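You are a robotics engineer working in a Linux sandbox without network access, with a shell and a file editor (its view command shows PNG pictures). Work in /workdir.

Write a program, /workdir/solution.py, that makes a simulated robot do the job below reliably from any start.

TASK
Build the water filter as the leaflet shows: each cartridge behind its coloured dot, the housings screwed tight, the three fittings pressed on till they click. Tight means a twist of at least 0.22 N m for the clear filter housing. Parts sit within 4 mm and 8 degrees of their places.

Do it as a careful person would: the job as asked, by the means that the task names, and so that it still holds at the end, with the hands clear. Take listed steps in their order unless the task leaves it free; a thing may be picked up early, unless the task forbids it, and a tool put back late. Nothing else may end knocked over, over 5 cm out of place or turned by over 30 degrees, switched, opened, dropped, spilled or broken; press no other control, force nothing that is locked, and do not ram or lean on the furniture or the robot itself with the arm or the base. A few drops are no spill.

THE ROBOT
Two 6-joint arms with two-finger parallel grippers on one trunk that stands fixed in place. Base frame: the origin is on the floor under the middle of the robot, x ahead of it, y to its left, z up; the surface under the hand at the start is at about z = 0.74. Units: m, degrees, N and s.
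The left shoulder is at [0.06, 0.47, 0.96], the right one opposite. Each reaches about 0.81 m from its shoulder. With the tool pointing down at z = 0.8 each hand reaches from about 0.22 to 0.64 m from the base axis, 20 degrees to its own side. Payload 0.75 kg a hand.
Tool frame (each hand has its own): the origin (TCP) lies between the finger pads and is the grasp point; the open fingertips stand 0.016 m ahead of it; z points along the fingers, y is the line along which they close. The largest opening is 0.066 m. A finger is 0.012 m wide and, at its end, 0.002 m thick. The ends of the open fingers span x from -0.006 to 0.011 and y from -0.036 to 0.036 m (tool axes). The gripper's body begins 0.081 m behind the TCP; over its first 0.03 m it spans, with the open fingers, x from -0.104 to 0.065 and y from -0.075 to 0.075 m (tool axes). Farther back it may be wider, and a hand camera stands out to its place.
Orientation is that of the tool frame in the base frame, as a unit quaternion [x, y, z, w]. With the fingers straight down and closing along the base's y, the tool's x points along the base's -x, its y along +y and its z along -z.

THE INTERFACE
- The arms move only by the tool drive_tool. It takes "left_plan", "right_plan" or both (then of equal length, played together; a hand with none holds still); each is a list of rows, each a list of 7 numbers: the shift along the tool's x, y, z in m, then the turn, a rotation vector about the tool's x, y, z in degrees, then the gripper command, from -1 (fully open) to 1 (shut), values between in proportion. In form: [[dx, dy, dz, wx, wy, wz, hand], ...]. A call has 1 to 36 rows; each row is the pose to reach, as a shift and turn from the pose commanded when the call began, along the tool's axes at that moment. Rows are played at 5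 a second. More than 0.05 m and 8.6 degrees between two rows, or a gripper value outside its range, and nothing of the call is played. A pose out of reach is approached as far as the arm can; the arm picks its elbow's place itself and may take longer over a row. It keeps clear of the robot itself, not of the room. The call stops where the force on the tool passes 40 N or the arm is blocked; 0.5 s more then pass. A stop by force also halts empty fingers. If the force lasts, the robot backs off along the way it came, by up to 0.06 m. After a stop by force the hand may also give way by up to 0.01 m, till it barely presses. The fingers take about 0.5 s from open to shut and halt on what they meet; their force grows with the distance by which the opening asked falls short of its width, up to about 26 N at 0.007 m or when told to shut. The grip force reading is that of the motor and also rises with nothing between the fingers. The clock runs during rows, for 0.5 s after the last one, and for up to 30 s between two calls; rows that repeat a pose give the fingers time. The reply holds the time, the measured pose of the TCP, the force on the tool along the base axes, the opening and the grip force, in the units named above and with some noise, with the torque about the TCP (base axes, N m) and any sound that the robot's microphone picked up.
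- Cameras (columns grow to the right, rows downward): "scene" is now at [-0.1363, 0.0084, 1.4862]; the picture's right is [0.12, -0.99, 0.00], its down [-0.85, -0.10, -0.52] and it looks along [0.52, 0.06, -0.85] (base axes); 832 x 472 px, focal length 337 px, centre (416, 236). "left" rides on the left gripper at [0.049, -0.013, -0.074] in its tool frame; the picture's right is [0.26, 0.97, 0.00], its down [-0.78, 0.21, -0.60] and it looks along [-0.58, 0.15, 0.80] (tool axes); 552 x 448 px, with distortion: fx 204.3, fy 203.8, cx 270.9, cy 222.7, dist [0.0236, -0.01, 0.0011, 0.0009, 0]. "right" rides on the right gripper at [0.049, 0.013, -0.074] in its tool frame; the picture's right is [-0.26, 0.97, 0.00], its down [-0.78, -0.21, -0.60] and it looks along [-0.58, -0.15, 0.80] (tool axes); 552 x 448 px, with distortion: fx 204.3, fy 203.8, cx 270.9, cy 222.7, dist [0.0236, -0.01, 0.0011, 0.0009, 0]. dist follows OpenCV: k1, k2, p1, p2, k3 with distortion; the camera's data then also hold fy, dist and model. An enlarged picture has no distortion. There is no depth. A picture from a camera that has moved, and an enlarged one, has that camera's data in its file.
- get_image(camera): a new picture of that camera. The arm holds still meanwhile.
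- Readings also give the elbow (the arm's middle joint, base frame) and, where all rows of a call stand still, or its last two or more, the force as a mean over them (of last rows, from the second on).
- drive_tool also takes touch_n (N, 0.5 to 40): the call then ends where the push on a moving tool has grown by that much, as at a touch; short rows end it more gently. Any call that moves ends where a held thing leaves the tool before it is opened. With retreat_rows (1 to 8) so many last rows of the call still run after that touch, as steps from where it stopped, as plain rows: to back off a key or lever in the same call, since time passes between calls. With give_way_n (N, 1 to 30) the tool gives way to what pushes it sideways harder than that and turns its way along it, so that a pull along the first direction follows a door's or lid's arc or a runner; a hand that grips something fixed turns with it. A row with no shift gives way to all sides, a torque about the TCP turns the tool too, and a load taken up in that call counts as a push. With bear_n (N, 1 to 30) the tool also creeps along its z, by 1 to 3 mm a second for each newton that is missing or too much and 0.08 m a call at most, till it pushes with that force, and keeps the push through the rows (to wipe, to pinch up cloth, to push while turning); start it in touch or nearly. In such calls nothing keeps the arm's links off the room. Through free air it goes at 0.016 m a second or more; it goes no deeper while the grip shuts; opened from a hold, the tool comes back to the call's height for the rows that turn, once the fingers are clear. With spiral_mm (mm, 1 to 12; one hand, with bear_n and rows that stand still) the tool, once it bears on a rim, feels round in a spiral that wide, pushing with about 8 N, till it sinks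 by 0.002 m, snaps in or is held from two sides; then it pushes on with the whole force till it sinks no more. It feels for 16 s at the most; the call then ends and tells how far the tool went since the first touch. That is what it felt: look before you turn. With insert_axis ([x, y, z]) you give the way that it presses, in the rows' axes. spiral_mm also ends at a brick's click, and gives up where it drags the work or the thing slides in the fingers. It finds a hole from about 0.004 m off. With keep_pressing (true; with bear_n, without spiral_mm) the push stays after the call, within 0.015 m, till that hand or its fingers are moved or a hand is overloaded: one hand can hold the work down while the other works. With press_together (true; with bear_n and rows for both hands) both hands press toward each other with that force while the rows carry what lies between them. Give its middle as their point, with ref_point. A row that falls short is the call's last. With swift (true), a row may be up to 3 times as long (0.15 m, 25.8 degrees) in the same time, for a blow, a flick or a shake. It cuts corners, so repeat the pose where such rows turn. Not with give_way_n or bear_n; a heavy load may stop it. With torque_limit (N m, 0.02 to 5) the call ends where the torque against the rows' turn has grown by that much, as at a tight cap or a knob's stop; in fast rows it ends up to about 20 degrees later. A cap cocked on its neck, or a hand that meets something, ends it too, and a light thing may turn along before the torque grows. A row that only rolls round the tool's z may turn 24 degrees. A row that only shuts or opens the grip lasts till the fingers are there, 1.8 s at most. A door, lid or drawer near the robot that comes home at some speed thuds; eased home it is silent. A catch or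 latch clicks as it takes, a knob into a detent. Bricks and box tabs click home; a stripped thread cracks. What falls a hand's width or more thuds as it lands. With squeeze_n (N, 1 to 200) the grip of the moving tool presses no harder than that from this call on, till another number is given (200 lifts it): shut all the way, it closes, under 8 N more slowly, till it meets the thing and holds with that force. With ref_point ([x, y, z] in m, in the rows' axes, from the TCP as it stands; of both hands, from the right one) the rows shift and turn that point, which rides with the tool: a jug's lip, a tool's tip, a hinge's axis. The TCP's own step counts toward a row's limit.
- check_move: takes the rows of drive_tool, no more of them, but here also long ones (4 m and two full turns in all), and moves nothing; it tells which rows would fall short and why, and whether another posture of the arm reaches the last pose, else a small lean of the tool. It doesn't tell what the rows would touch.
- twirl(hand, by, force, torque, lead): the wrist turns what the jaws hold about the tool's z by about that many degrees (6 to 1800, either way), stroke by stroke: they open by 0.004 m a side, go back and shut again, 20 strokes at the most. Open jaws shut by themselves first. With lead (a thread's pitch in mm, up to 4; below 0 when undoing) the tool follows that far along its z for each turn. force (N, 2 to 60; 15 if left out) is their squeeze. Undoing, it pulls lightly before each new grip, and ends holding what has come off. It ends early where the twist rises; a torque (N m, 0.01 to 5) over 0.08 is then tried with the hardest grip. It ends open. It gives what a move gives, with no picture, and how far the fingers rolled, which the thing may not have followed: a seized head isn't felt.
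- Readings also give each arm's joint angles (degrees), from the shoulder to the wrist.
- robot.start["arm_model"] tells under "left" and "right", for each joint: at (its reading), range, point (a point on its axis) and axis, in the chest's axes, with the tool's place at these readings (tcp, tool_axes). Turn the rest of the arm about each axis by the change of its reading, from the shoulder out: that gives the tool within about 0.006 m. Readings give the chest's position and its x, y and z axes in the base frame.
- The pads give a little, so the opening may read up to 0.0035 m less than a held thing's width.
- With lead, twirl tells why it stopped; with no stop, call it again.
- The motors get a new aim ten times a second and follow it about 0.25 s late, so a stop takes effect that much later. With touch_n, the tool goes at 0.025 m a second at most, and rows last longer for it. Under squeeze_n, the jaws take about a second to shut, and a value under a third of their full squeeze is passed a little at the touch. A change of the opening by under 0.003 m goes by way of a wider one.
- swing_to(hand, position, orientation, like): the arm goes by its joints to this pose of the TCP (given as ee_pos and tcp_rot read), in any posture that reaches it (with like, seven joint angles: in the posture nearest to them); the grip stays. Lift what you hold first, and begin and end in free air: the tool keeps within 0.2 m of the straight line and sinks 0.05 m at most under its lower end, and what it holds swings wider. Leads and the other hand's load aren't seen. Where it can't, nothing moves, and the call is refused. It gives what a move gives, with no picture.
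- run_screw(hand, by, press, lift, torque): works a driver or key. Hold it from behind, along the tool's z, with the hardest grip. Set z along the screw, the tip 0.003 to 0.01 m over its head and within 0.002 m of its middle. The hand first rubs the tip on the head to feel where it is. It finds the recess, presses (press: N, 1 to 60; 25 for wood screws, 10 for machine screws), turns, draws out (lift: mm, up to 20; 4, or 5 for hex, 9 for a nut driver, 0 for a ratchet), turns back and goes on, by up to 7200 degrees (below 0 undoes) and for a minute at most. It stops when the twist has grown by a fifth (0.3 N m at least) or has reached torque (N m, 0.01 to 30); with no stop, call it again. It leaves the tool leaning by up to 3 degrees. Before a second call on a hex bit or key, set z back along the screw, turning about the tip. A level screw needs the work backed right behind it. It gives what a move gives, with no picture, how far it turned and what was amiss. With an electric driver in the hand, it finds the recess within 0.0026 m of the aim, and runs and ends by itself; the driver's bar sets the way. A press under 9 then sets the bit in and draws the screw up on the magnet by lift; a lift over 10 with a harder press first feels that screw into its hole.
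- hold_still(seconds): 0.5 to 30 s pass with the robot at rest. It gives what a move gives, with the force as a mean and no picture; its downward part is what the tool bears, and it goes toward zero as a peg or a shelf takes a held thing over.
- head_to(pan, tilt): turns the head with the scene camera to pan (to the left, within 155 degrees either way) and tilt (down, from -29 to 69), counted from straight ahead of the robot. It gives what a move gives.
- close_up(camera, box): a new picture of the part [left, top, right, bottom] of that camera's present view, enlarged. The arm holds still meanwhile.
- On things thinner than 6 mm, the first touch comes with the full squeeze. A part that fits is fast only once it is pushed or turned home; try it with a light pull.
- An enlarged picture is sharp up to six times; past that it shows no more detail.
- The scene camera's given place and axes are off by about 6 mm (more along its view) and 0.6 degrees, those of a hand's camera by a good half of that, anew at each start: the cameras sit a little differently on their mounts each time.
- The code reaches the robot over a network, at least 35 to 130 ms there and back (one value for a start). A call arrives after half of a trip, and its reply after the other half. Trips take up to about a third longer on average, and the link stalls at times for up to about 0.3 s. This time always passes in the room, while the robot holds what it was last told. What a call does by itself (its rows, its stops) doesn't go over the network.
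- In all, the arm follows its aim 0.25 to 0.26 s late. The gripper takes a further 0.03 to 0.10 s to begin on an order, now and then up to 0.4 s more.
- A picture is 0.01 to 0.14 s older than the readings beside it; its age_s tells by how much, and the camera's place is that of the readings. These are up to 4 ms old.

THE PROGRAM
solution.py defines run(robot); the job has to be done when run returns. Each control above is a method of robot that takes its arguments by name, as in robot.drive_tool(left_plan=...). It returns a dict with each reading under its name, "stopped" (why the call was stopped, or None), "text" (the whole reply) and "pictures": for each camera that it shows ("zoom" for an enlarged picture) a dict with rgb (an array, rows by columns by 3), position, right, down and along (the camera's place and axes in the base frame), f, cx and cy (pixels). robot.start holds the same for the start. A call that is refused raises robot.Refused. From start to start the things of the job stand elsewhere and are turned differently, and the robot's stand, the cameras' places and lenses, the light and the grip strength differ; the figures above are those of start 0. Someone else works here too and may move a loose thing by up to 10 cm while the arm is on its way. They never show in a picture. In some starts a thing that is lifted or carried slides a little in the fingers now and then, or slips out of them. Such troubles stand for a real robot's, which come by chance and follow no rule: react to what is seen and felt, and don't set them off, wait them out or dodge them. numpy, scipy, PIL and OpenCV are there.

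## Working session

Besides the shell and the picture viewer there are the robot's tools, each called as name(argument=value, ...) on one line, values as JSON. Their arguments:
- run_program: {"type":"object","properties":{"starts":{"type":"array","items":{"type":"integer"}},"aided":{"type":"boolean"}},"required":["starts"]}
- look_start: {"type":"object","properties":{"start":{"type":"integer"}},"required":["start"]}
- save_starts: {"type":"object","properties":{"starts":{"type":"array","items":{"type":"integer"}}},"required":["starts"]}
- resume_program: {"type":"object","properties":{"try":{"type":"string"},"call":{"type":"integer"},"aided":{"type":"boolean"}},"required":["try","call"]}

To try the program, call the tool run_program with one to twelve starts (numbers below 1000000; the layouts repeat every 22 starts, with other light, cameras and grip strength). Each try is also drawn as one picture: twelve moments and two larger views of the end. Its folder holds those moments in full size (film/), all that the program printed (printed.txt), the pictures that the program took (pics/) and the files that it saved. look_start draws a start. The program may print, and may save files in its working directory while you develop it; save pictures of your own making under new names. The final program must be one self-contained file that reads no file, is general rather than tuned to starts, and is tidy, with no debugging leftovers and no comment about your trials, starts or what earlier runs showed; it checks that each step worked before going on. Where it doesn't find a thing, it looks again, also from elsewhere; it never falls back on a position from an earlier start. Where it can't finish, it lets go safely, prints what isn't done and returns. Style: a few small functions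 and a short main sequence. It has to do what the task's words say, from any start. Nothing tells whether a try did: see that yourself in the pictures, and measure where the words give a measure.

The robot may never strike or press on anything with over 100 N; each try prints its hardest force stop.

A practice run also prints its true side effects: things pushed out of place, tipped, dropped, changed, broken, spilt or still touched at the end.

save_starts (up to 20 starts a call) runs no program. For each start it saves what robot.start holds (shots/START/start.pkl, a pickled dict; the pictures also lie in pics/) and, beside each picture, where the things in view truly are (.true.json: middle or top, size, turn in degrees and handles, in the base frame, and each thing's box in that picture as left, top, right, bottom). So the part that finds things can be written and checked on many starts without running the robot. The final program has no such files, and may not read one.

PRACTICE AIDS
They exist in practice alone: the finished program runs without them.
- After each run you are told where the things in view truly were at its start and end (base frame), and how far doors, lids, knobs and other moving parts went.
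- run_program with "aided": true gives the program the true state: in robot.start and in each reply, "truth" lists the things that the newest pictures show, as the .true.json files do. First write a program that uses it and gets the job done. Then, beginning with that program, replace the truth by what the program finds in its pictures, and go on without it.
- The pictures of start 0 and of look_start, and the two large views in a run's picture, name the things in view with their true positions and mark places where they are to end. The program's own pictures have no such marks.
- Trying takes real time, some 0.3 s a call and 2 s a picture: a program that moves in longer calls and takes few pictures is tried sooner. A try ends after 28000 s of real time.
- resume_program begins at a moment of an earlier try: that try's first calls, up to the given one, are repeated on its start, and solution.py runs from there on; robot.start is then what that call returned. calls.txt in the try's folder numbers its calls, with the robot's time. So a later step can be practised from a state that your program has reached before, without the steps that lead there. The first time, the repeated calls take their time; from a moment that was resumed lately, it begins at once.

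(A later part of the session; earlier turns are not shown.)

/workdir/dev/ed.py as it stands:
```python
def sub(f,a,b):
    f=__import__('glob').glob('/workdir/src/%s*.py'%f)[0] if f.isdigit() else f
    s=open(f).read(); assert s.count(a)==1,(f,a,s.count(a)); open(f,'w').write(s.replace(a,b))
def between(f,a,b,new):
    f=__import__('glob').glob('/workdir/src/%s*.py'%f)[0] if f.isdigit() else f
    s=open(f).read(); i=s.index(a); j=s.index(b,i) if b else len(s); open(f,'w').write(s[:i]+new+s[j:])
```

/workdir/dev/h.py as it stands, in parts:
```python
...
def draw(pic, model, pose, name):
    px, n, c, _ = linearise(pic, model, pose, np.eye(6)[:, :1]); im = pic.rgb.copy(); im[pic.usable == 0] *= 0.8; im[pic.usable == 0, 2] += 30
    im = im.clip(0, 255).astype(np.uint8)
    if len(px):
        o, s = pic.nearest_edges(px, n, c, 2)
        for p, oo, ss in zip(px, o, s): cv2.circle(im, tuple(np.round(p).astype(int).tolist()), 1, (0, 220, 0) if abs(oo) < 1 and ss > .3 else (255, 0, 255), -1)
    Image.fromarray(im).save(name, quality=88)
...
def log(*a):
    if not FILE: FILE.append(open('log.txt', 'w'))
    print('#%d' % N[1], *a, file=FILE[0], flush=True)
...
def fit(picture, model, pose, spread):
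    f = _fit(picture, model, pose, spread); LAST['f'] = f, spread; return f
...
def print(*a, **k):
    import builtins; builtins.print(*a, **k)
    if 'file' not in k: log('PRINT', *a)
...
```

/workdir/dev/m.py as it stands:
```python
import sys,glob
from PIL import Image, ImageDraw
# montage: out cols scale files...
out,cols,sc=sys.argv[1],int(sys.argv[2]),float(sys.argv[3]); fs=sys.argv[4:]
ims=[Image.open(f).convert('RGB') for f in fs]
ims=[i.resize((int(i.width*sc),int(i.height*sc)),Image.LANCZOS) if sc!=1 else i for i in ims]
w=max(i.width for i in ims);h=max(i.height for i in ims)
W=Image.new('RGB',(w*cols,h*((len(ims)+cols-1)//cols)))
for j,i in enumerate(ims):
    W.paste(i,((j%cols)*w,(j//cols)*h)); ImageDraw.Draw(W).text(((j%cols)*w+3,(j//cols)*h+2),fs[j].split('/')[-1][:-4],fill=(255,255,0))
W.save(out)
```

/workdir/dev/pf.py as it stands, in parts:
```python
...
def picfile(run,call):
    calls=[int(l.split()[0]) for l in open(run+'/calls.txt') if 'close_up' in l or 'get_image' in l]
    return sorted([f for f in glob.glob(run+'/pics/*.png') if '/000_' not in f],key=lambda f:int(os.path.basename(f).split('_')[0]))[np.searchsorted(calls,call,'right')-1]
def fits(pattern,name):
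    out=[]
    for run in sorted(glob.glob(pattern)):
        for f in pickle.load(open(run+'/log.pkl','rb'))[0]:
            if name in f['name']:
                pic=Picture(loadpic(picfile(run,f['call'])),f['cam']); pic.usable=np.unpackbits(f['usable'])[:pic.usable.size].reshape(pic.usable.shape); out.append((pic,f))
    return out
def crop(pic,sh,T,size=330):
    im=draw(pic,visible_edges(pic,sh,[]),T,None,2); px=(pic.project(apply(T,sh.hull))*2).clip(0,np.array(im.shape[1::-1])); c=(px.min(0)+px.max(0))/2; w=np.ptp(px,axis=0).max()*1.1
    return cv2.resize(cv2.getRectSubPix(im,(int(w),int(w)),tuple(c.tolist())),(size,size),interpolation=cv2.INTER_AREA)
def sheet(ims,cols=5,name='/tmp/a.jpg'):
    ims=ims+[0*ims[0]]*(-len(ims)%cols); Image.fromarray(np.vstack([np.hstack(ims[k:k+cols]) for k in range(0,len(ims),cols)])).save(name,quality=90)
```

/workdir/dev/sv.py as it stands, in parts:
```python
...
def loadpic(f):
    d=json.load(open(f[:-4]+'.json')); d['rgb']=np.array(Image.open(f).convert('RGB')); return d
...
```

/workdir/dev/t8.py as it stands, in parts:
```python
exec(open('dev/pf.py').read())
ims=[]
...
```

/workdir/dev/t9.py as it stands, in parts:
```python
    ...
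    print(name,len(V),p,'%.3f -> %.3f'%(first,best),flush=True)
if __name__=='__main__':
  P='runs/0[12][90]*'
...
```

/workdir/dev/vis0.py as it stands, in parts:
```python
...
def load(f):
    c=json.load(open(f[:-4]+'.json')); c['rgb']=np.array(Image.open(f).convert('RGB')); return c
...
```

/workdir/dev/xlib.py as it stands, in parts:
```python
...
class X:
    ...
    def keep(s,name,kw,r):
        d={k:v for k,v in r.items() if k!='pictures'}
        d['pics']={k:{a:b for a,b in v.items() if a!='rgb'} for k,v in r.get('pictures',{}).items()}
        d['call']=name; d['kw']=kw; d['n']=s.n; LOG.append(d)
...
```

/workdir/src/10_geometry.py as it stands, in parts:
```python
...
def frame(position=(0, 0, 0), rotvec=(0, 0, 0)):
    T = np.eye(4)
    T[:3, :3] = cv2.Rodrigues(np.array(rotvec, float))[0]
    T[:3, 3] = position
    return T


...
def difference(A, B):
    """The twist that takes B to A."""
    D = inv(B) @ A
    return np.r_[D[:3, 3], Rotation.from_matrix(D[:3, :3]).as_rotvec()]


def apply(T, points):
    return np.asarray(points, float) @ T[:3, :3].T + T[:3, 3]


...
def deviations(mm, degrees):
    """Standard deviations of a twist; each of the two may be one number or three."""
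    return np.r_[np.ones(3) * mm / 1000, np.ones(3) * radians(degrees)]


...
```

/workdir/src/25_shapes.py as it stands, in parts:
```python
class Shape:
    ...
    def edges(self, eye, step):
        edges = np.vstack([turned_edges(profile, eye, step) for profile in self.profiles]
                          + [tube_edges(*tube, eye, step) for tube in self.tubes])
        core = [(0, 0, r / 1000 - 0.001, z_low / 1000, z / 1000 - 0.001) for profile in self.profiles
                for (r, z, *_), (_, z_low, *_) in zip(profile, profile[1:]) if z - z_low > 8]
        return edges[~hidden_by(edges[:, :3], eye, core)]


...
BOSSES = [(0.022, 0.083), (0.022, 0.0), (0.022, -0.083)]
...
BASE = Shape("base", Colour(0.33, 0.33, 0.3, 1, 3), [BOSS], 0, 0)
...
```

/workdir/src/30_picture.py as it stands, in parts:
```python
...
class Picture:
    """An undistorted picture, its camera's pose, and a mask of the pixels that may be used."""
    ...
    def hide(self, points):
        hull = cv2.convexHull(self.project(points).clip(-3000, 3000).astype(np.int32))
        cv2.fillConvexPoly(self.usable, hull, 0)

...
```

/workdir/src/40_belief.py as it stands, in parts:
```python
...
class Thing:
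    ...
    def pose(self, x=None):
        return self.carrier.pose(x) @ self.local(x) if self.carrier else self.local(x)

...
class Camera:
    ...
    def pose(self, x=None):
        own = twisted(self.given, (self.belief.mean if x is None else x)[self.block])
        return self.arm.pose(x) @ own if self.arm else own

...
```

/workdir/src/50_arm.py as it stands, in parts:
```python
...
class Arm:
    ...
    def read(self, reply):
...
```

```bash
cd /workdir; for d in runs/022_*; do echo == $d; grep -E "PLAN|PRINT|BAD|STEP|STROKES|END|Error|FORGET|DOTS" $d/log.txt | cut -c1-150; done
```

```text
== runs/022_start2
#44 STEP 0 install ring real 68 s
#60 PLAN ring direct left [ 30. 230.  80.] [368.5  90.4 740. ] pick cost 2.0 of 6.2
#91 STEP 1 install ring real 243 s
#95 PLAN ring direct left [ 15.  50. 270.] [400.9 173.1 740. ] pick cost 1.7 of 4.8
#124 STEP 2 install ring real 349 s
#128 PLAN ring direct left [ 45.  70. 230.] [359.5 263.2 740. ] pick cost 2.6 of 10.9
#158 DOTS [1.27 0.12 0.06] [0.12 1.56 0.01] [0.57 0.63 0.94]
#158 STEP 3 install black cartridge real 487 s
#162 PLAN black cartridge direct left [ 30.  50. 270.] [456.2 289.  740. ] pick cost 0.6 of 3.2
#190 STEP 4 install white cartridge real 610 s
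#194 PLAN white cartridge direct left [ 25. 350. 330.] [583.5 212.7 740. ] pick cost 0.5 of 2.3
#220 STEP 5 install green cartridge real 708 s
#224 PLAN green cartridge direct left [ 45. 300.  10.] [686.1 270.8 740. ] pick cost 1.1 of 9.1
#255 STEP 6 install end piece real 839 s
#259 PLAN end piece direct left [ 30. 260.  60.] [514.6 192.7 740. ] pick cost 1.6 of 6.5
#288 STEP 7 install end piece real 925 s
#292 PLAN end piece direct left [ 20. 340. 340.] [565.8 286.2 740. ] pick cost 1.2 of 5.0
#321   fit85 left end piece BAD q0.13 n27 chi1.1 [ 0.9  1.4  0.4 -0.2  0.  -0. ]
#321 PRINT setback: the end piece does not sit right
#326 PLAN end piece direct left [ 25.   0. 320.] [540.7 106.9 873. ] pick cost 2.7 of 6.6
#337 PRINT setback: the end piece is not in the fingers
#342 PLAN end piece direct left [ 25. 330. 350.] [547.1 106.  875.8] pick cost 2.8 of 6.8
#352 PRINT setback: the end piece is not in the fingers
#357 PLAN end piece direct left [ 25. 330. 350.] [548.5 107.1 876.4] pick cost 2.6 of 6.6
#361   fit90 left end piece BAD q0.04 n62 chi0.8 [ 1.9 -0.3  0.6 -0.  -0.1  0. ]
#361 FORGET end piece [548.5 107.  876.4]
#361 PRINT setback: the end piece is not where it was
#366 PLAN end piece direct left [ 40. 290. 350.] [434.7 -11.6 740. ] pick cost 6.0 of 11.0
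#383   fit94 left white cartridge BAD q0.11 n127 chi3.9 [-4.9 -6.2 -0.7 -0.4  0.3  0.2]
#387   fit97 left white cartridge BAD q0.10 n139 chi0.6 [-0.4 -0.5 -0.   0.  -0.   0.1]
#398   fit101 left end piece BAD q0.04 n45 chi1.0 [-0.7  0.8 -1.2  0.  -0.1 -0. ]
#398 PRINT setback: the end piece does not sit right
#403 PLAN end piece direct left [ 20. 340. 340.] [542.  104.6 806. ] pick cost 4.3 of 8.1
#409   fit103 left end piece BAD q0.14 n94 chi1.3 [-2.3 -0.3 -0.9 -0.1  0.  -0. ]
#409 FORGET end piece [535.7 105.5 805. ]
#409 PRINT setback: the end piece is not where it was
#430   fit106 left base BAD q0.00 n0 chi0.0 [0. 0. 0. 0. 0. 0.]
#448 PLAN housing RELAY [334.  177.1 740. ] right [ 40.  90. 340.] [ 522.7 -169.5  740. ] pick cost 0.6 of 6.2
#470 FORGET end piece [601.2 -31.7 740. ]
#486   fit115 left base BAD q0.00 n0 chi0.0 [-0.  0.  0.  0.  0. -0.]
#511 PLAN spout RELAY [474.7 286.2 740. ] left [  5. 300.  40.] [359.3 -26.7 740. ] pick cost 0.9 of 6.9
#536 FORGET end piece [600.9 -30.4 740. ]
#536 FORGET spout [478.1 284.3 740. ]
#576 PLAN housing RELAY [ 421.2 -273.5  740. ] right [  0.  40. 350.] [ 380.6 -184.7  740. ] pick cost 0.2 of 5.4
#598 FORGET end piece [600.5 -31.4 740. ]
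#639 PLAN housing RELAY [ 541.3 -254.2  740. ] right [ 10. 350.  30.] [ 609.6 -310.5  740. ] pick cost 0.5 of 6.5
#657 PRINT Not done: the end piece is not in place
#661 END real 1730 s
== runs/022_start7
#44 STEP 0 install ring real 69 s
#60 PLAN ring direct left [ 25. 190. 120.] [245.9 124.8 740. ] pick cost 2.3 of 5.8
#89   fit18 left ring BAD q0.04 n364 chi1.4 [-0.8 -0.5  0.5  1.5  0.2  0. ]
#100   fit23 left ring BAD q0.05 n355 chi2.9 [ 1.6 -1.1 -2.1  1.3 -1.3 -0.1]
#100   fit24 left ring BAD q0.17 n338 chi2.9 [ -4.8  -1.3  -1.7   3.9 -15.9   0.1]
#100 PRINT setback: the ring has slipped
#104   fit25 left ring BAD q0.13 n333 chi2.5 [ -1.5  -0.1  -1.6   3.4 -15.2   0.2]
#104   fit26 left ring BAD q0.13 n341 chi1.8 [ -2.4  -0.5  -2.    3.4 -14.6   0.1]
#104 PRINT setback: the ring has slipped
#108   fit27 left ring BAD q0.04 n346 chi2.0 [  0.1  -0.5  -2.    4.2 -16.6   0.1]
#108   fit28 left ring BAD q0.04 n351 chi1.7 [  1.1   1.8  -1.9   4.6 -16.7   0.1]
#108 PRINT setback: the ring has slipped
#112   fit29 left ring BAD q0.04 n343 chi1.6 [ -0.2  -0.3  -2.1   4.3 -17.    0.1]
#119 PRINT setback: the hand does not get where it should
#119 FORGET ring [276.8 135.3 803.9]
#124 FORGET end piece [233.3  -6.6 740. ]
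#126 PLAN ring direct left [ 25. 180. 130.] [266.2 264.9 740. ] pick cost 2.6 of 6.0
#157 STEP 1 install ring real 424 s
#161 PLAN ring direct left [  0. 330. 340.] [270.4 145.7 740. ] pick cost 1.9 of 3.9
#193 STEP 2 install ring real 533 s
#197 PLAN ring direct left [ 35. 340. 310.] [358.  238.8 740. ] pick cost 4.1 of 9.0
#214 PRINT setback: it found no way there; nothing moved
#216 PRINT setback: it found no way there; nothing moved
#230 PLAN ring direct left [ 35.  50. 240.] [307.4 192.9 740. ] pick cost 2.6 of 7.5
#259 DOTS [2.65 0.07 0.14] [1.04 1.35 0.06] [2.49 0.3  1.52]
#259 STEP 3 install black cartridge real 787 s
#263 PLAN black cartridge direct left [ 20.  40. 270.] [374.1 169.1 740. ] pick cost 0.5 of 2.2
#292 STEP 4 install white cartridge real 853 s
#296 PLAN white cartridge direct left [  0. 320. 350.] [443.2 184.6 740. ] pick cost 0.2 of 0.9
#323 STEP 5 install green cartridge real 929 s
#327 PLAN green cartridge direct left [ 30.  60. 240.] [434.2 277.5 740. ] pick cost 0.6 of 4.6
#362 STEP 6 install end piece real 1021 s
#366 PLAN end piece direct left [ 25. 200. 110.] [250.2  45.5 740. ] pick cost 1.5 of 5.5
#399 STEP 7 install end piece real 1144 s
#403 PLAN end piece direct left [ 20. 300.  20.] [340.8 -21.9 740. ] pick cost 3.4 of 7.0
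#437 STEP 8 install end piece real 1267 s
#441 PLAN end piece direct left [ 45. 210. 100.] [232.   -5.4 740. ] pick cost 2.9 of 8.7
#458   fit115 left base BAD q0.00 n0 chi0.0 [ 0. -0.  0.  0.  0.  0.]
#470 STEP 9 install housing real 1377 s
#474 PLAN housing direct left [ 25. 290.  20.] [308.1 -92.3 740. ] pick cost 0.4 of 2.7
#508 STEP 10 screw housing real 1506 s
#508 STROKES left 25.0 [   0. -100.]
#611 STEP 11 install housing real 1880 s
#615 PLAN housing direct right [ 40. 110. 310.] [ 449.2 -300.9  740. ] pick cost 0.7 of 6.0
#631   fit147 right base BAD q0.00 n0 chi0.0 [-0.  0.  0.  0.  0.  0.]
#637   fit149 right base BAD q0.00 n0 chi0.0 [ 0. -0.  0.  0.  0.  0.]
#646   fit151 right base BAD q0.00 n0 chi0.0 [0. 0. 0. 0. 0. 0.]
#648 STEP 12 screw housing real 1989 s
#648 STROKES left 0.0 [320. 220.]
#749 STEP 13 install housing real 2353 s
#753 PLAN housing direct right [15. 30. 10.] [ 475.7 -200.4  740. ] pick cost 0.2 of 1.9
#783 STEP 14 screw housing real 2457 s
#783 STROKES right 15.0 [120.  20.]
#886 STEP 15 install elbow real 2794 s
#890 PLAN elbow RELAY [ 473.3 -294.1  740. ] right [  0.  30. 320.] [ 372.5 -298.5  740. ] pick cost 0.5 of 16.4
#912 PLAN elbow direct right [ 40. 300. 102.] [ 473.2 -294.   740. ] pick cost 0.8 of 9.7
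#942 PRINT setback: the elbow does not sit right
#947 PLAN elbow direct left [40. 40.  2.] [384.8 102.3 768.1] pick cost 1.2 of 9.5
#980 STEP 16 install knob real 3028 s
#984 PLAN knob direct right [ 35. 150. 200.] [ 311.  -285.7  740. ] pick cost 1.3 of 4.5
#1015 STEP 17 install spout real 3102 s
#1019 PLAN spout direct right [ 10. 350.   7.] [ 259.7 -202.9  740. ] pick cost 2.4 of 7.0
#1025   fit220 right spout BAD q0.06 n174 chi0.6 [-0.6  1.2 -0.2  0.   0.  -0.2]
#1025 FORGET spout [ 259.4 -201.4  740. ]
#1025 PRINT setback: the spout is not where it was
#1062 PLAN spout direct left [ 50. 260.  92.] [575.4 220.1 740. ] pick cost 1.1 of 5.7
#1066   fit224 left spout BAD q0.11 n98 chi2.5 [  8.5   2.3  -0.1   0.   -0.1 -11.3]
#1066 FORGET spout [575.4 220.1 740. ]
#1066 PRINT setback: the spout is not where it was
#1100 PLAN spout RELAY [259.   63.4 740. ] left [ 55. 260. 340.] [563.5 218.3 740. ] pick cost 1.1 of 13.6
#1104   fit228 left spout BAD q0.11 n125 chi4.2 [-10.  -12.    0.4  -0.1   0.1 -17.1]
#1104 FORGET spout [563.5 218.3 740. ]
#1104 PRINT setback: the spout is not where it was
#1139 PLAN spout RELAY [259.   63.4 740. ] left [ 55. 260. 340.] [564.8 218.4 740. ] pick cost 1.1 of 13.6
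#1143   fit232 left spout BAD q0.08 n125 chi4.1 [-11.  -11.2   0.9  -0.1   0.1 -16.4]
#1143 FORGET spout [564.8 218.4 740. ]
#1143 PRINT setback: the spout is not where it was
#1180 PLAN spout RELAY [259.   63.4 740. ] left [ 55. 260. 340.] [566.3 218.2 740. ] pick cost 1.1 of 13.7
#1184   fit236 left spout BAD q0.08 n125 chi4.3 [-11.9 -11.5   0.2  -0.1   0.1 -17.5]
#1184 FORGET spout [566.3 218.2 740. ]
#1184 PRINT setback: the spout is not where it was
#1220 PLAN spout RELAY [259.   63.4 740. ] left [ 55. 260. 340.] [566.  218.6 740. ] pick cost 1.1 of 13.7
#1224   fit240 left spout BAD q0.12 n123 chi1.0 [-4.  -2.7  0.3 -0.   0.1 -0.3]
#1224 FORGET spout [566.  218.6 740. ]
#1224 PRINT setback: the spout is not where it was
#1260 PLAN spout RELAY [259.   63.4 740. ] left [ 55. 260. 340.] [546.8 218.5 740. ] pick cost 1.0 of 13.4
#1264   fit244 left spout BAD q0.10 n137 chi3.2 [  5.1 -12.9   2.   -0.1  -0.2  -3.8]
#1264 FORGET spout [546.8 218.5 740. ]
#1264 PRINT setback: the spout is not where it was
#1296 PLAN spout RELAY [259.   63.4 740. ] left [ 55. 260. 340.] [570.7 218.3 740. ] pick cost 1.1 of 13.7
#1300   fit248 left spout BAD q0.09 n127 chi1.6 [-0.7 -6.3  1.2 -0.1 -0.1  2.9]
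#1300 FORGET spout [570.7 218.3 740. ]
#1300 PRINT setback: the spout is not where it was
#1331 PLAN spout RELAY [259.   63.4 740. ] left [ 55. 260. 340.] [565.5 218.3 740. ] pick cost 1.1 of 13.7
#1335   fit252 left spout BAD q0.11 n121 chi0.8 [-3.5 -1.6 -0.3 -0.   0.   1.1]
#1335 FORGET spout [565.5 218.3 740. ]
#1335 PRINT setback: the spout is not where it was
#1366 PLAN spout RELAY [259.   63.4 740. ] left [ 55. 260. 340.] [565.8 218.4 740. ] pick cost 1.1 of 13.7
#1370   fit256 left spout BAD q0.10 n129 chi4.4 [-11.3 -11.7   0.7  -0.1   0.1 -18.3]
#1370 FORGET spout [565.8 218.4 740. ]
#1370 PRINT setback: the spout is not where it was
#1374 PRINT Not done: the spout is not in place
#1374 END real 4277 s
```

```bash
cd /workdir
grep -v judge runs/022_start7/log.txt | sed -n '/^#60 /,/^#126 /p' | cut -c1-190
```

```text
#60 PLAN ring direct left [ 25. 190. 120.] [245.9 124.8 740. ] pick cost 2.3 of 5.8
#64   fit10 left ring OK q0.69 n336 chi0.4 [ 0.7 -0.6 -0.7 -0.2 -0.  -0. ]
#66   fit11 left ring OK q0.66 n411 chi0.7 [-0.2 -0.2 -0.4 -0.1 -0.1 -0. ]
#70   lower x4 [ 0.  -0.2  0.8] [-51.  47.  91. -26.  56. 138.]
#73   fit12 left ring OK q0.72 n72 chi1.5 [-1.4 -0.9  0.7 -0.2 -0.4  0. ]
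#74 in hand [ 3.2  0.6 14.6] 0.0568
#78   fit13 left base OK q0.31 n355 chi0.7 [ 0.1  1.  -0.9  0.2 -0.1 -0. ]
#79   fit14 left ring OK q0.59 n376 chi1.9 [1.1 0.8 1.7 1.  0.8 0. ]
#81   fit15 left base OK q0.27 n297 chi1.1 [-0.4 -0.6  0.5 -0.1 -0.1 -0. ]
#82   fit16 left ring OK q0.57 n368 chi0.1 [ 0.   0.   0.   0.   0.1 -0. ]
#83   lower x1 [0.  0.6 0.7] [-50.  61.  54.   2.  40.   1.]
#83   bear 3 foot in base [22.   0.6 47.7]
#84     drive_tool ['the left tool went since the first touch: [-0.0003, 0.0008, -0.0061]', 'stopped in row 6 (left hand): sank C=M']
#84   sunk [22.5  1.  33.4] [-1.4  2.1  0.4] 0.0568
#88   fit17 left base OK q0.30 n353 chi3.2 [-3.   4.2 -1.1  0.1 -0.   0.9]
#89   fit18 left ring BAD q0.04 n364 chi1.4 [-0.8 -0.5  0.5  1.5  0.2  0. ]
#89   fit19 left ring OK q0.57 n358 chi2.9 [  1.1   0.3   0.3   4.  -17.3   0.2]
#91   fit20 left base OK q0.31 n263 chi1.2 [-0.3  1.1  0.6 -0.2  0.1  0.1]
#92   fit21 left ring OK q0.46 n235 chi0.3 [ 0.3  0.1  0.1 -0.  -0.1  0. ]
#94   lower x2 [0.3 0.  2.1] [-50.  54.  75.  17.   7. -15.]
#94   bear 3 foot in base [22.3  0.  49.1]
#95     drive_tool ['the left tool went since the first touch: [-0.004, 0.0042, -0.0071]', 'stopped in row 6 (left hand): sank C=M']
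#95   sunk [19.   4.5 32.6] [-1.5  0.6  2. ] 0.0568
#99   fit22 left base OK q0.22 n336 chi4.3 [-4.1  6.  -1.7 -0.3  0.3  0.3]
#100   fit23 left ring BAD q0.05 n355 chi2.9 [ 1.6 -1.1 -2.1  1.3 -1.3 -0.1]
#100   fit24 left ring BAD q0.17 n338 chi2.9 [ -4.8  -1.3  -1.7   3.9 -15.9   0.1]
#100 PRINT setback: the ring has slipped
#104   fit25 left ring BAD q0.13 n333 chi2.5 [ -1.5  -0.1  -1.6   3.4 -15.2   0.2]
#104   fit26 left ring BAD q0.13 n341 chi1.8 [ -2.4  -0.5  -2.    3.4 -14.6   0.1]
#104 PRINT setback: the ring has slipped
#108   fit27 left ring BAD q0.04 n346 chi2.0 [  0.1  -0.5  -2.    4.2 -16.6   0.1]
#108   fit28 left ring BAD q0.04 n351 chi1.7 [  1.1   1.8  -1.9   4.6 -16.7   0.1]
#108 PRINT setback: the ring has slipped
#111     drive_tool ["left hand out of reach, : row 13 (row 13: the arm would meet the robot's body; short by 0.008 m and 0.0 degrees)"]
#112   fit29 left ring BAD q0.04 n343 chi1.6 [ -0.2  -0.3  -2.1   4.3 -17.    0.1]
#112   fit30 left ring OK q0.22 n339 chi1.5 [ -5.2  -0.6  -1.7   4.  -15.9   0.1]
#113     drive_tool ["left hand out of reach, : row 1 (row 1: the arm would meet the robot's body; short by 0.01 m and 2.0 degrees)"]
#114     drive_tool ["left hand out of reach, : row 1 (row 1: the arm would meet the robot's body; short by 0.011 m and 2.0 degrees)"]
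#115     drive_tool ["left hand out of reach, : row 1 (row 1: the arm would meet the robot's body; short by 0.011 m and 2.0 degrees)"]
#116     drive_tool ["left hand out of reach, : row 1 (row 1: the arm would meet the robot's body; short by 0.011 m and 2.0 degrees)"]
#117     drive_tool ["left hand out of reach, : row 1 (row 1: the arm would meet the robot's body; short by 0.011 m and 2.0 degrees)"]
#118     drive_tool ["left hand out of reach, : row 1 (row 1: the arm would meet the robot's body; short by 0.01 m and 2.0 degrees)"]
#119     drive_tool ["left hand out of reach, : row 1 (row 1: the arm would meet the robot's body; short by 0.011 m and 2.0 degrees)"]
#119 PRINT setback: the hand does not get where it should
#119 FORGET ring [276.8 135.3 803.9]
#124 FORGET end piece [233.3  -6.6 740. ]
#126 PLAN ring direct left [ 25. 180. 130.] [266.2 264.9 740. ] pick cost 2.6 of 6.0
```

```bash
cd /workdir; python3 dev/m.py /tmp/a.jpg 3 0.8 runs/022_start7/fit0{16,18,19,22,23,24}_*.jpg
```

```text
(no output)
```

View /tmp/a.jpg

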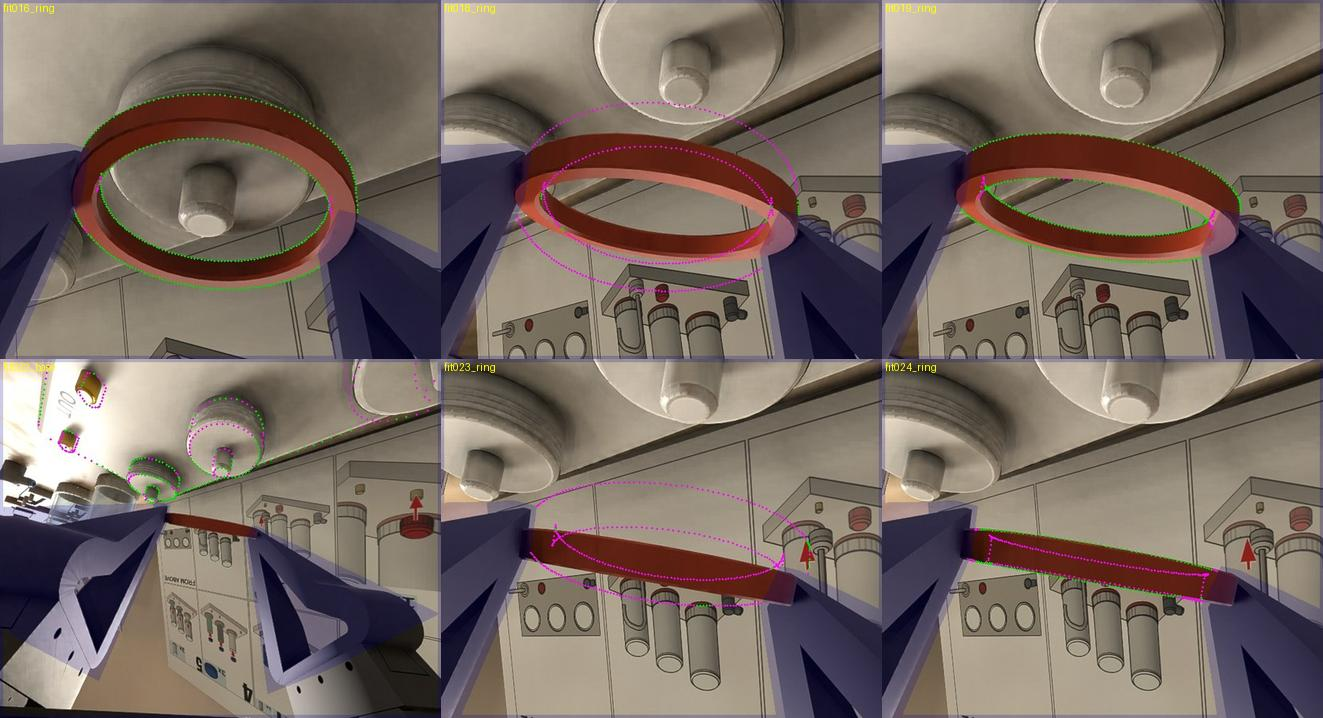

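```bash
cd /workdir; cat > dev/t10.py <<'E'
exec(open('dev/pf.py').read())
def pairs(run,name):
    F=pickle.load(open(run+'/log.pkl','rb'))[0]; out=[]
    for a,b in zip(F,F[1:]):
        if a['name']=='base' and name in b['name'] and b['call']-a['call']==1 and a['q']>.2 and b['q']>.3 and a['camera']!='scene':
            P=[]
            for f in (a,b):
                pic=Picture(loadpic(picfile(run,f['call'])),b['cam'] if f is b else a['cam']); pic.usable=np.unpackbits(f['usable'])[:pic.usable.size].reshape(pic.usable.shape); P.append(pic)
            out.append((a,b,*P))
    return out
if __name__=='__main__':
  ims=[]
  for run in ('runs/022_start7','runs/022_start2'):
    for a,b,wide,zoom in pairs(run,'ring'):
        B=zoom.pose@inv(wide.pose)@a['pose']; rel=apply(inv(B),b['pose'][:3,3]); k=np.argmin([abs(rel[1]-y) for _,y in BOSSES]); at=np.r_[BOSSES[k],.043]
        if rel[2]<.04: continue
        zoom.usable=zoom.usable.copy()
        e=apply(b['pose'],[(r*np.cos(t),r*np.sin(t),z) for t in np.arange(37)*np.pi/18 for r in(.0235,.0295) for z in(0,.006)]).reshape(37,4,3)
        for u,v in zip(e,e[1:]): zoom.hide(np.vstack([u,v]))
        L=B@frame(at); model=lambda eye,pose: BASE.edges(eye+at,.001)-np.r_[at,np.zeros(7)]
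        f=fit(zoom,model,L,np.diag(deviations(1.5,.7)))
        print(run[-1],a['n'],'f%d'%wide.focal,'q %.2f local q %.2f n%d'%(a['q'],f.quality,f.count),'ring rel',(rel-at)*1000,'local-global',difference(f.pose,L)*[1e3,1e3,1e3,57,57,57])
        if len(ims)<6 and rel[2]<.06: ims.append(draw(zoom,model,f.pose,None,1))
  sheet(ims,3)
E
python3 dev/t10.py
```

```text
Traceback (most recent call last):
  File "/workdir/dev/t10.py", line 14, in <module>
    for a,b,wide,zoom in pairs(run,'ring'):
                         ~~~~~^^^^^^^^^^^^
  File "/workdir/dev/t10.py", line 8, in pairs
    pic=Picture(loadpic(picfile(run,f['call'])),b['cam'] if f is b else a['cam']); pic.usable=np.unpackbits(f['usable'])[:pic.usable.size].reshape(pic.usable.shape); P.append(pic)
                                                                                              ~~~~~~~~~~~~~~~~~~~~~~~~~~~~~~~~~~~~~~~~~~~~~~~~~~~~^^^^^^^^^^^^^^^^^^
ValueError: cannot reshape array of size 247848 into shape (472,832)
```

View /tmp/a.jpg

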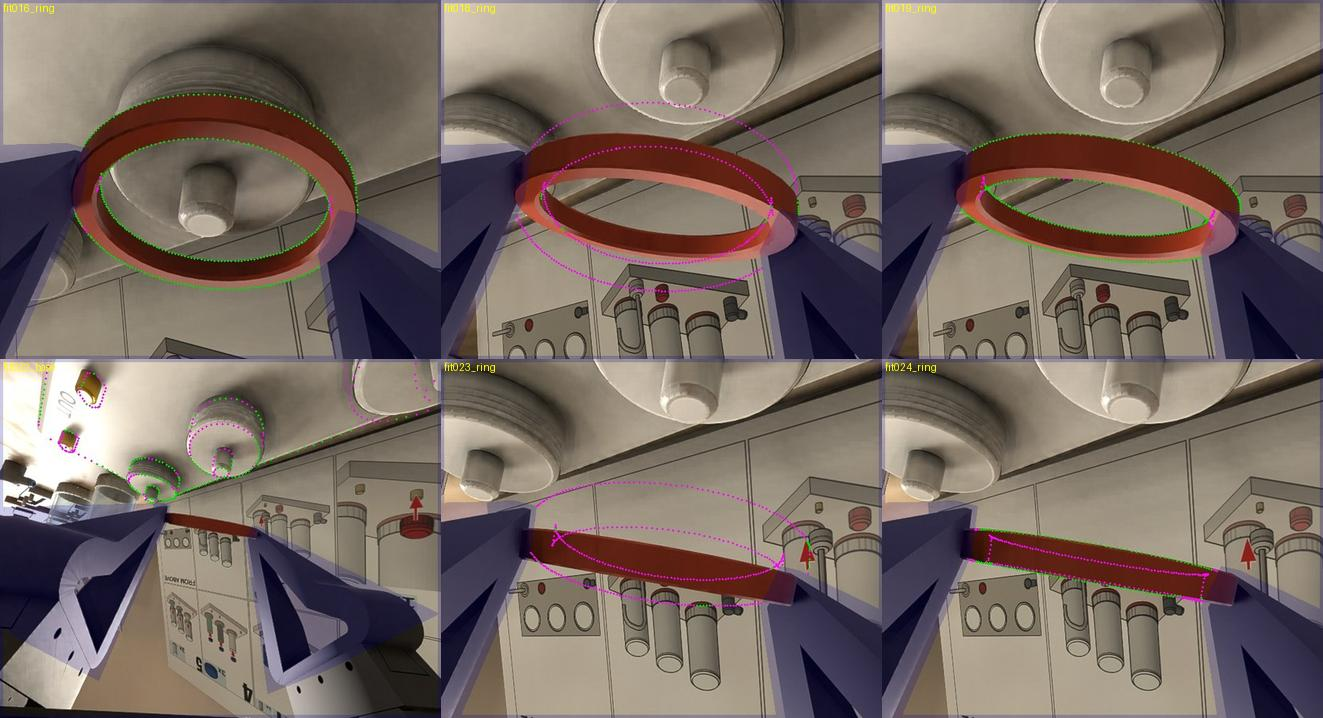

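```bash
cd /workdir; ls runs/022_start7/pics | sed -n '1,12p' | tr '\n' ' '; ls runs/022_start7/pics | wc -l; du -sh runs; df -h . | tail -1; python3 - <<'E'
exec(open('dev/ed.py').read())
between('dev/pf.py','def picfile(','def crop(','''INDEX={}
def picfile(run,f):
    if run not in INDEX: INDEX[run]=[(int(os.path.basename(j).split('_')[0]),j[:-5]+'.png',json.load(open(j))) for j in glob.glob(run+'/pics/*_zoom.json')]
    c=[(abs(n-f['call']),p) for n,p,d in INDEX[run] if abs(d['f']-f['f'])<.06 and abs(d['cx']-f['c'][0])<.06 and abs(d['cy']-f['c'][1])<.06]
    return min(c)[1] if c else None
def picof(run,f):
    p=picfile(run,f)
    if p is None: return None
    pic=Picture(loadpic(p),f['cam']); pic.usable=np.unpackbits(f['usable'])[:pic.usable.size].reshape(pic.usable.shape); return pic
def fitlist(run): return pickle.load(open(run+'/log.pkl','rb'))[0]
def fits(pattern,name,keep=lambda f:True,most=999):
    L=[(run,f) for run in sorted(glob.glob(pattern)) for f in fitlist(run) if name in f['name'] and keep(f)]
    L=[(picof(run,f),f) for run,f in L[::len(L)//most+1]]; return [v for v in L if v[0]]
''')
between('dev/t10.py','            P=[]','    return out','''            out.append((a,b,picof(run,a),picof(run,b)))
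''')
E
python3 dev/t10.py
```

```text
000_left.json 000_left.png 000_right.json 000_right.png 000_scene.json 000_scene.png 009_scene.json 009_scene.png 010_zoom.json 010_zoom.png 011_zoom.json 011_zoom.png 970
748M	runs
/dev/vda        252G  2.3G   79G   3% /
7 13 f212 q 0.31 local q 0.46 n252 ring rel [-0.89 -1.77 41.1 ] local-global [ 0.5  -0.04  0.52 -0.26 -0.42  0.03]
7 15 f198 q 0.27 local q 0.36 n327 ring rel [-0.49  2.4   7.88] local-global [-0.2   0.34  1.04 -0.32  0.05  0.02]
7 34 f213 q 0.29 local q 0.44 n258 ring rel [ 4.19 -6.05 39.82] local-global [ 0.    0.32  0.42 -0.08 -0.51  0.22]
7 36 f198 q 0.27 local q 0.36 n348 ring rel [ 2.06 -1.02  9.57] local-global [ 0.15  0.41  0.97 -0.29 -0.21 -0.22]
7 43 f276 q 0.46 local q 0.49 n433 ring rel [ 2.25 -3.07 38.44] local-global [-0.4  -0.35  1.52  0.16  0.18  0.12]
7 45 f253 q 0.44 local q 0.15 n340 ring rel [ 1.18  0.15 11.12] local-global [ 0.04  0.84 -0.48  1.03  0.13 -1.28]
7 56 f245 q 0.46 local q 0.41 n231 ring rel [ 0.55 -0.45 39.44] local-global [ 0.18 -0.4   0.45 -0.34 -0.42  0.11]
7 58 f231 q 0.35 local q 0.36 n258 ring rel [ 0.53 -0.13  9.79] local-global [ 0.91 -1.35  0.09  0.26 -0.24  0.28]
2 13 f198 q 0.31 local q 0.39 n235 ring rel [ 1.35  2.99 39.13] local-global [-0.96  0.91  4.38 -0.12 -0.9   0.06]
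2 15 f198 q 0.30 local q 0.05 n311 ring rel [-3.12  2.9   5.35] local-global [ 1.57  0.78  0.8  -0.    0.15  0.21]
2 22 f286 q 0.31 local q 0.34 n334 ring rel [ 0.36  0.11 39.27] local-global [-1.31 -0.07  1.74 -0.06 -0.76 -0.14]
2 24 f267 q 0.34 local q 0.37 n279 ring rel [-2.25  2.26  5.09] local-global [-0.26 -0.02  0.27  0.08  0.09 -0.09]
2 31 f211 q 0.39 local q 0.32 n243 ring rel [-0.17 -0.91 39.08] local-global [ 0.53 -0.26  2.24 -0.16 -0.07  0.05]
2 33 f198 q 0.31 local q 0.31 n249 ring rel [ 0.04  0.42 10.4 ] local-global [-0.    0.96  3.5  -0.21 -0.3   0.13]
```

View /tmp/a.jpg

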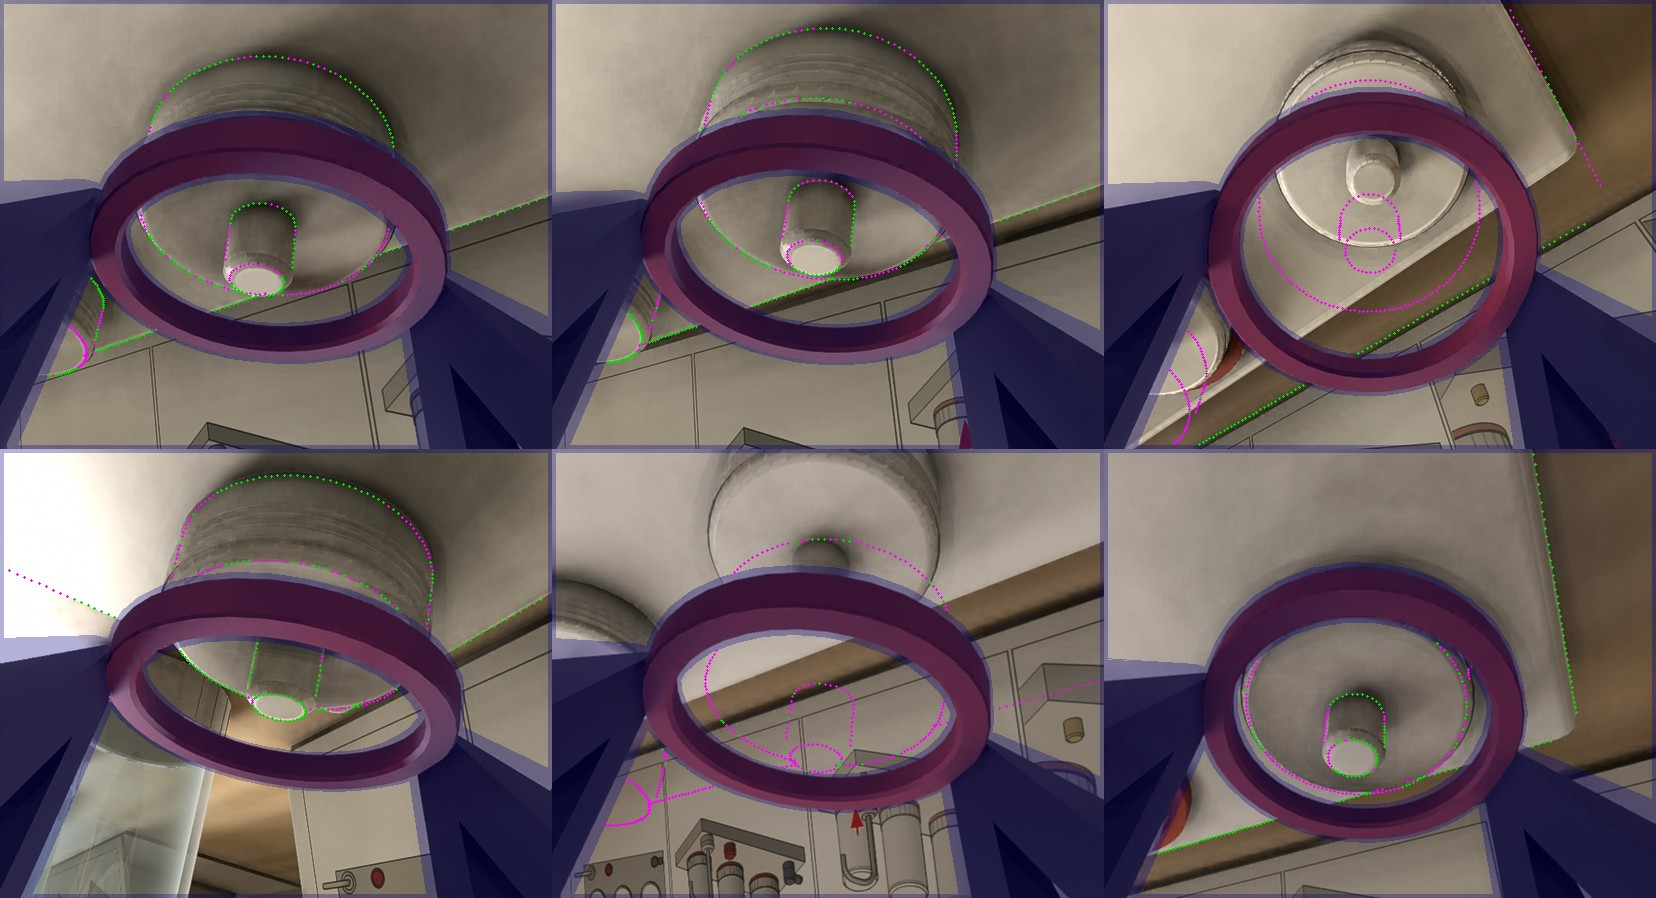

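```bash
cd /workdir; grep -v judge runs/022_start7/log.txt | sed -n '/^#474 /,/^#648 /p' | sed 's/the left tool went since the first touch/went/; s/the right tool went since the first touch/went/' | cut -c1-170
```

```text
#474 PLAN housing direct left [ 25. 290.  20.] [308.1 -92.3 740. ] pick cost 0.4 of 2.7
#478   fit122 left housing OK q0.46 n185 chi1.0 [-0.4  0.2 -1.1 -0.2  0.1  0. ]
#480   fit123 left housing OK q0.42 n193 chi0.8 [-0.1 -0.1  0.3  0.2  0.1  0. ]
#485   lower x5 [ 0.4  0.  -1.7] [-66.  53.  57.  -3.  44.   8.]
#487   fit124 left housing OK q0.42 n165 chi1.2 [-0.4 -0.   0.5  0.2  0.8  0. ]
#488 in hand [2.  0.7 9.5] 0.054
#492   fit125 left base OK q0.39 n116 chi0.7 [ 0.9 -0.5 -0.2 -0.  -0.1  0.4]
#493   fit126 left housing OK q0.42 n162 chi0.5 [ 0.  -0.5  0.2 -0.1 -0.2  0. ]
#500   fit127 left base OK q0.46 n157 chi0.9 [ 0.5 -0.8 -0.7  0.  -0.1 -0.2]
#501   fit128 left housing OK q0.44 n162 chi0.2 [ 0.1 -0.   0.1 -0.2 -0.1  0. ]
#502   lower x1 [0.1 0.4 0.1] [-50.  49.  56.   0.  48.   3.]
#502   bear 6 foot in base [22.1  0.4 47.1]
#503     drive_tool ['went: [-0.0009, 0.0019, -0.0006]']
#503   sunk [23.8 -1.7 39.8] [ 2.  -6.1 -0.7] 0.0541
#506   fit129 left base OK q0.49 n127 chi0.9 [-0.5  0.8 -0.4  0.  -0.   0.2]
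#507   fit130 left housing OK q0.47 n192 chi2.3 [-1.   3.3 -0.4  2.   0.4 -0. ]
#507   sits [ 0.5  0.7  0.   0.2  0.3 -0. ]
#508   truth [('water', 0.436, 0.007, 0.767, -87.0, 0), ('clear', 0.458, 0.008, 0.842, 120.0, 0)]
#508 STEP 10 screw housing real 1506 s
#508 STROKES left 25.0 [   0. -100.]
#515   fit131 left housing OK q0.47 n196 chi1.1 [ 0.4  1.1 -0.6 -0.   0.5  0. ]
#520   stroke 100 sum 100 False [(0.436, 0.007, 0.767, -87.0, 0), (0.458, 0.008, 0.842, 20.0, 0)]
#522   fit132 left housing OK q0.49 n195 chi0.7 [ 0.   0.5 -0.4 -0.   0.3  0. ]
#529   stroke 100 sum 200 False [(0.437, 0.007, 0.767, -87.0, 0), (0.459, 0.008, 0.841, -81.0, 0)]
#531   fit133 left housing OK q0.47 n194 chi0.6 [ 0.   0.1 -0.  -0.   0.2  0. ]
#537   stroke 100 sum 300 False [(0.437, 0.007, 0.767, -87.0, 0), (0.459, 0.008, 0.841, 179.0, 0)]
#539   fit134 left housing OK q0.48 n191 chi0.5 [-0.4  0.2 -0.  -0.   0.2  0. ]
#544   stroke 100 sum 400 False [(0.437, 0.008, 0.767, -87.0, 0), (0.459, 0.009, 0.84, 77.0, 0)]
#546   fit135 left housing OK q0.49 n189 chi0.6 [ 0.   0.5 -0.3 -0.1  0.1  0. ]
#551   stroke 100 sum 500 False [(0.437, 0.008, 0.767, -87.0, 0), (0.459, 0.009, 0.84, -23.0, 0)]
#553   fit136 left housing OK q0.50 n194 chi0.5 [-0.3  0.5 -0.2 -0.1  0.1  0. ]
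#558   stroke 101 sum 601 False [(0.437, 0.008, 0.767, -87.0, 0), (0.459, 0.009, 0.839, -124.0, 0)]
#560   fit137 left housing OK q0.47 n194 chi0.3 [ 0.5  0.1 -0.3  0.1 -0.   0. ]
#566   stroke 100 sum 701 False [(0.437, 0.008, 0.767, -87.0, 0), (0.459, 0.009, 0.839, 135.0, 0)]
#568   fit138 left housing OK q0.47 n189 chi0.2 [ 0.  -0.1 -0.2  0.  -0.  -0. ]
#573   stroke 100 sum 802 False [(0.437, 0.008, 0.767, -87.0, 0), (0.459, 0.009, 0.838, 34.0, 0)]
#575   fit139 left housing OK q0.50 n191 chi0.3 [-0.2 -0.4  0.1  0.   0.1 -0. ]
#580   stroke 99 sum 901 False [(0.437, 0.008, 0.767, -87.0, 0), (0.459, 0.009, 0.837, -66.0, 0)]
#582   fit140 left housing OK q0.47 n194 chi0.3 [-0.1  0.  -0.3  0.   0.1 -0. ]
#587   stroke 100 sum 1001 False [(0.437, 0.008, 0.767, -87.0, 0), (0.459, 0.009, 0.837, -167.0, 0)]
#589   fit141 left housing OK q0.46 n194 chi0.3 [-0.   0.4 -0.  -0.   0.1  0. ]
#592     drive_tool ['stopped in row 17 (left hand): the torque grew by the amount asked C=M']
#594   stroke 73 sum 1074 True [(0.437, 0.008, 0.767, -87.0, 0), (0.459, 0.009, 0.836, 118.0, 0)]
#596   fit142 left housing OK q0.48 n193 chi0.6 [-0.  -0.2 -0.8 -0.1 -0.   0. ]
#600     drive_tool ['stopped in row 3 (left hand): the torque grew by the amount asked C=M']
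#602   stroke 8 sum 1083 True [(0.437, 0.008, 0.767, -87.0, 0), (0.459, 0.009, 0.836, 118.0, 0)]
#604   fit143 left housing OK q0.48 n191 chi0.3 [ 0.1 -0.1 -0.2  0.1 -0.  -0. ]
#607     drive_tool ['stopped in row 3 (left hand): the torque grew by the amount asked C=M']
#609   stroke 6 sum 1088 True [(0.437, 0.008, 0.767, -87.0, 0), (0.459, 0.009, 0.836, 117.0, 0)]
#611   truth [('water', 0.437, 0.008, 0.767, -87.0, 0), ('clear', 0.459, 0.009, 0.836, 117.0, 0)]
#611 STEP 11 install housing real 1880 s
#615 PLAN housing direct right [ 40. 110. 310.] [ 449.2 -300.9  740. ] pick cost 0.7 of 6.0
#619   fit144 right housing OK q0.46 n125 chi1.1 [-1.2  3.4 -1.3 -0.1 -0.1 -0. ]
#621   fit145 right housing OK q0.45 n149 chi0.7 [ 0.5 -0.1 -0.1 -0.1 -0.2 -0. ]
#622   lower x1 [-0.2 -0.1  0.2] [   6.   40.   88.   42.   68. -126.]
#624   fit146 right housing OK q0.47 n149 chi0.5 [ 0.3 -0.3 -0.  -0.3 -0.1 -0. ]
#625 in hand [ 3.3 -0.2 11.7] 0.0535
#631   fit147 right base BAD q0.00 n0 chi0.0 [-0.  0.  0.  0.  0.  0.]
#632   fit148 right housing OK q0.35 n150 chi2.5 [-1.   2.2  0.8  1.1  0.6  0. ]
#637   fit149 right base BAD q0.00 n0 chi0.0 [ 0. -0.  0.  0.  0.  0.]
#638   fit150 right housing OK q0.52 n153 chi1.4 [-0.6  1.4 -0.1  1.   0.4  0. ]
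#642   lower x4 [ 0.  -0.6 -1. ] [ 54.  59.  42.   6.  40. -10.]
#642   bear 6 foot in base [22.  82.4 46. ]
#643     drive_tool ['went: [-0.0014, 0.0007, -0.002]', 'stopped in row 6 (right hand): sank C=M']
#643   sunk [24.2 87.7 39.6] [-1.7 -2.5 -3.6] 0.0534
#646   fit151 right base BAD q0.00 n0 chi0.0 [0. 0. 0. 0. 0. 0.]
#647   fit152 right housing OK q0.63 n128 chi2.4 [ 1.2 -4.  -0.6 -1.5 -0.4  0.1]
#647   sits [-1.5  2.  -0.3  0.2  0.1 -0. ]
#648   truth [('water', 0.437, 0.008, 0.767, -87.0, 0), ('clear', 0.455, 0.092, 0.842, 26.0, 0), ('clear', 0.459, 0.009, 0.836, 117.0, 0)]
```

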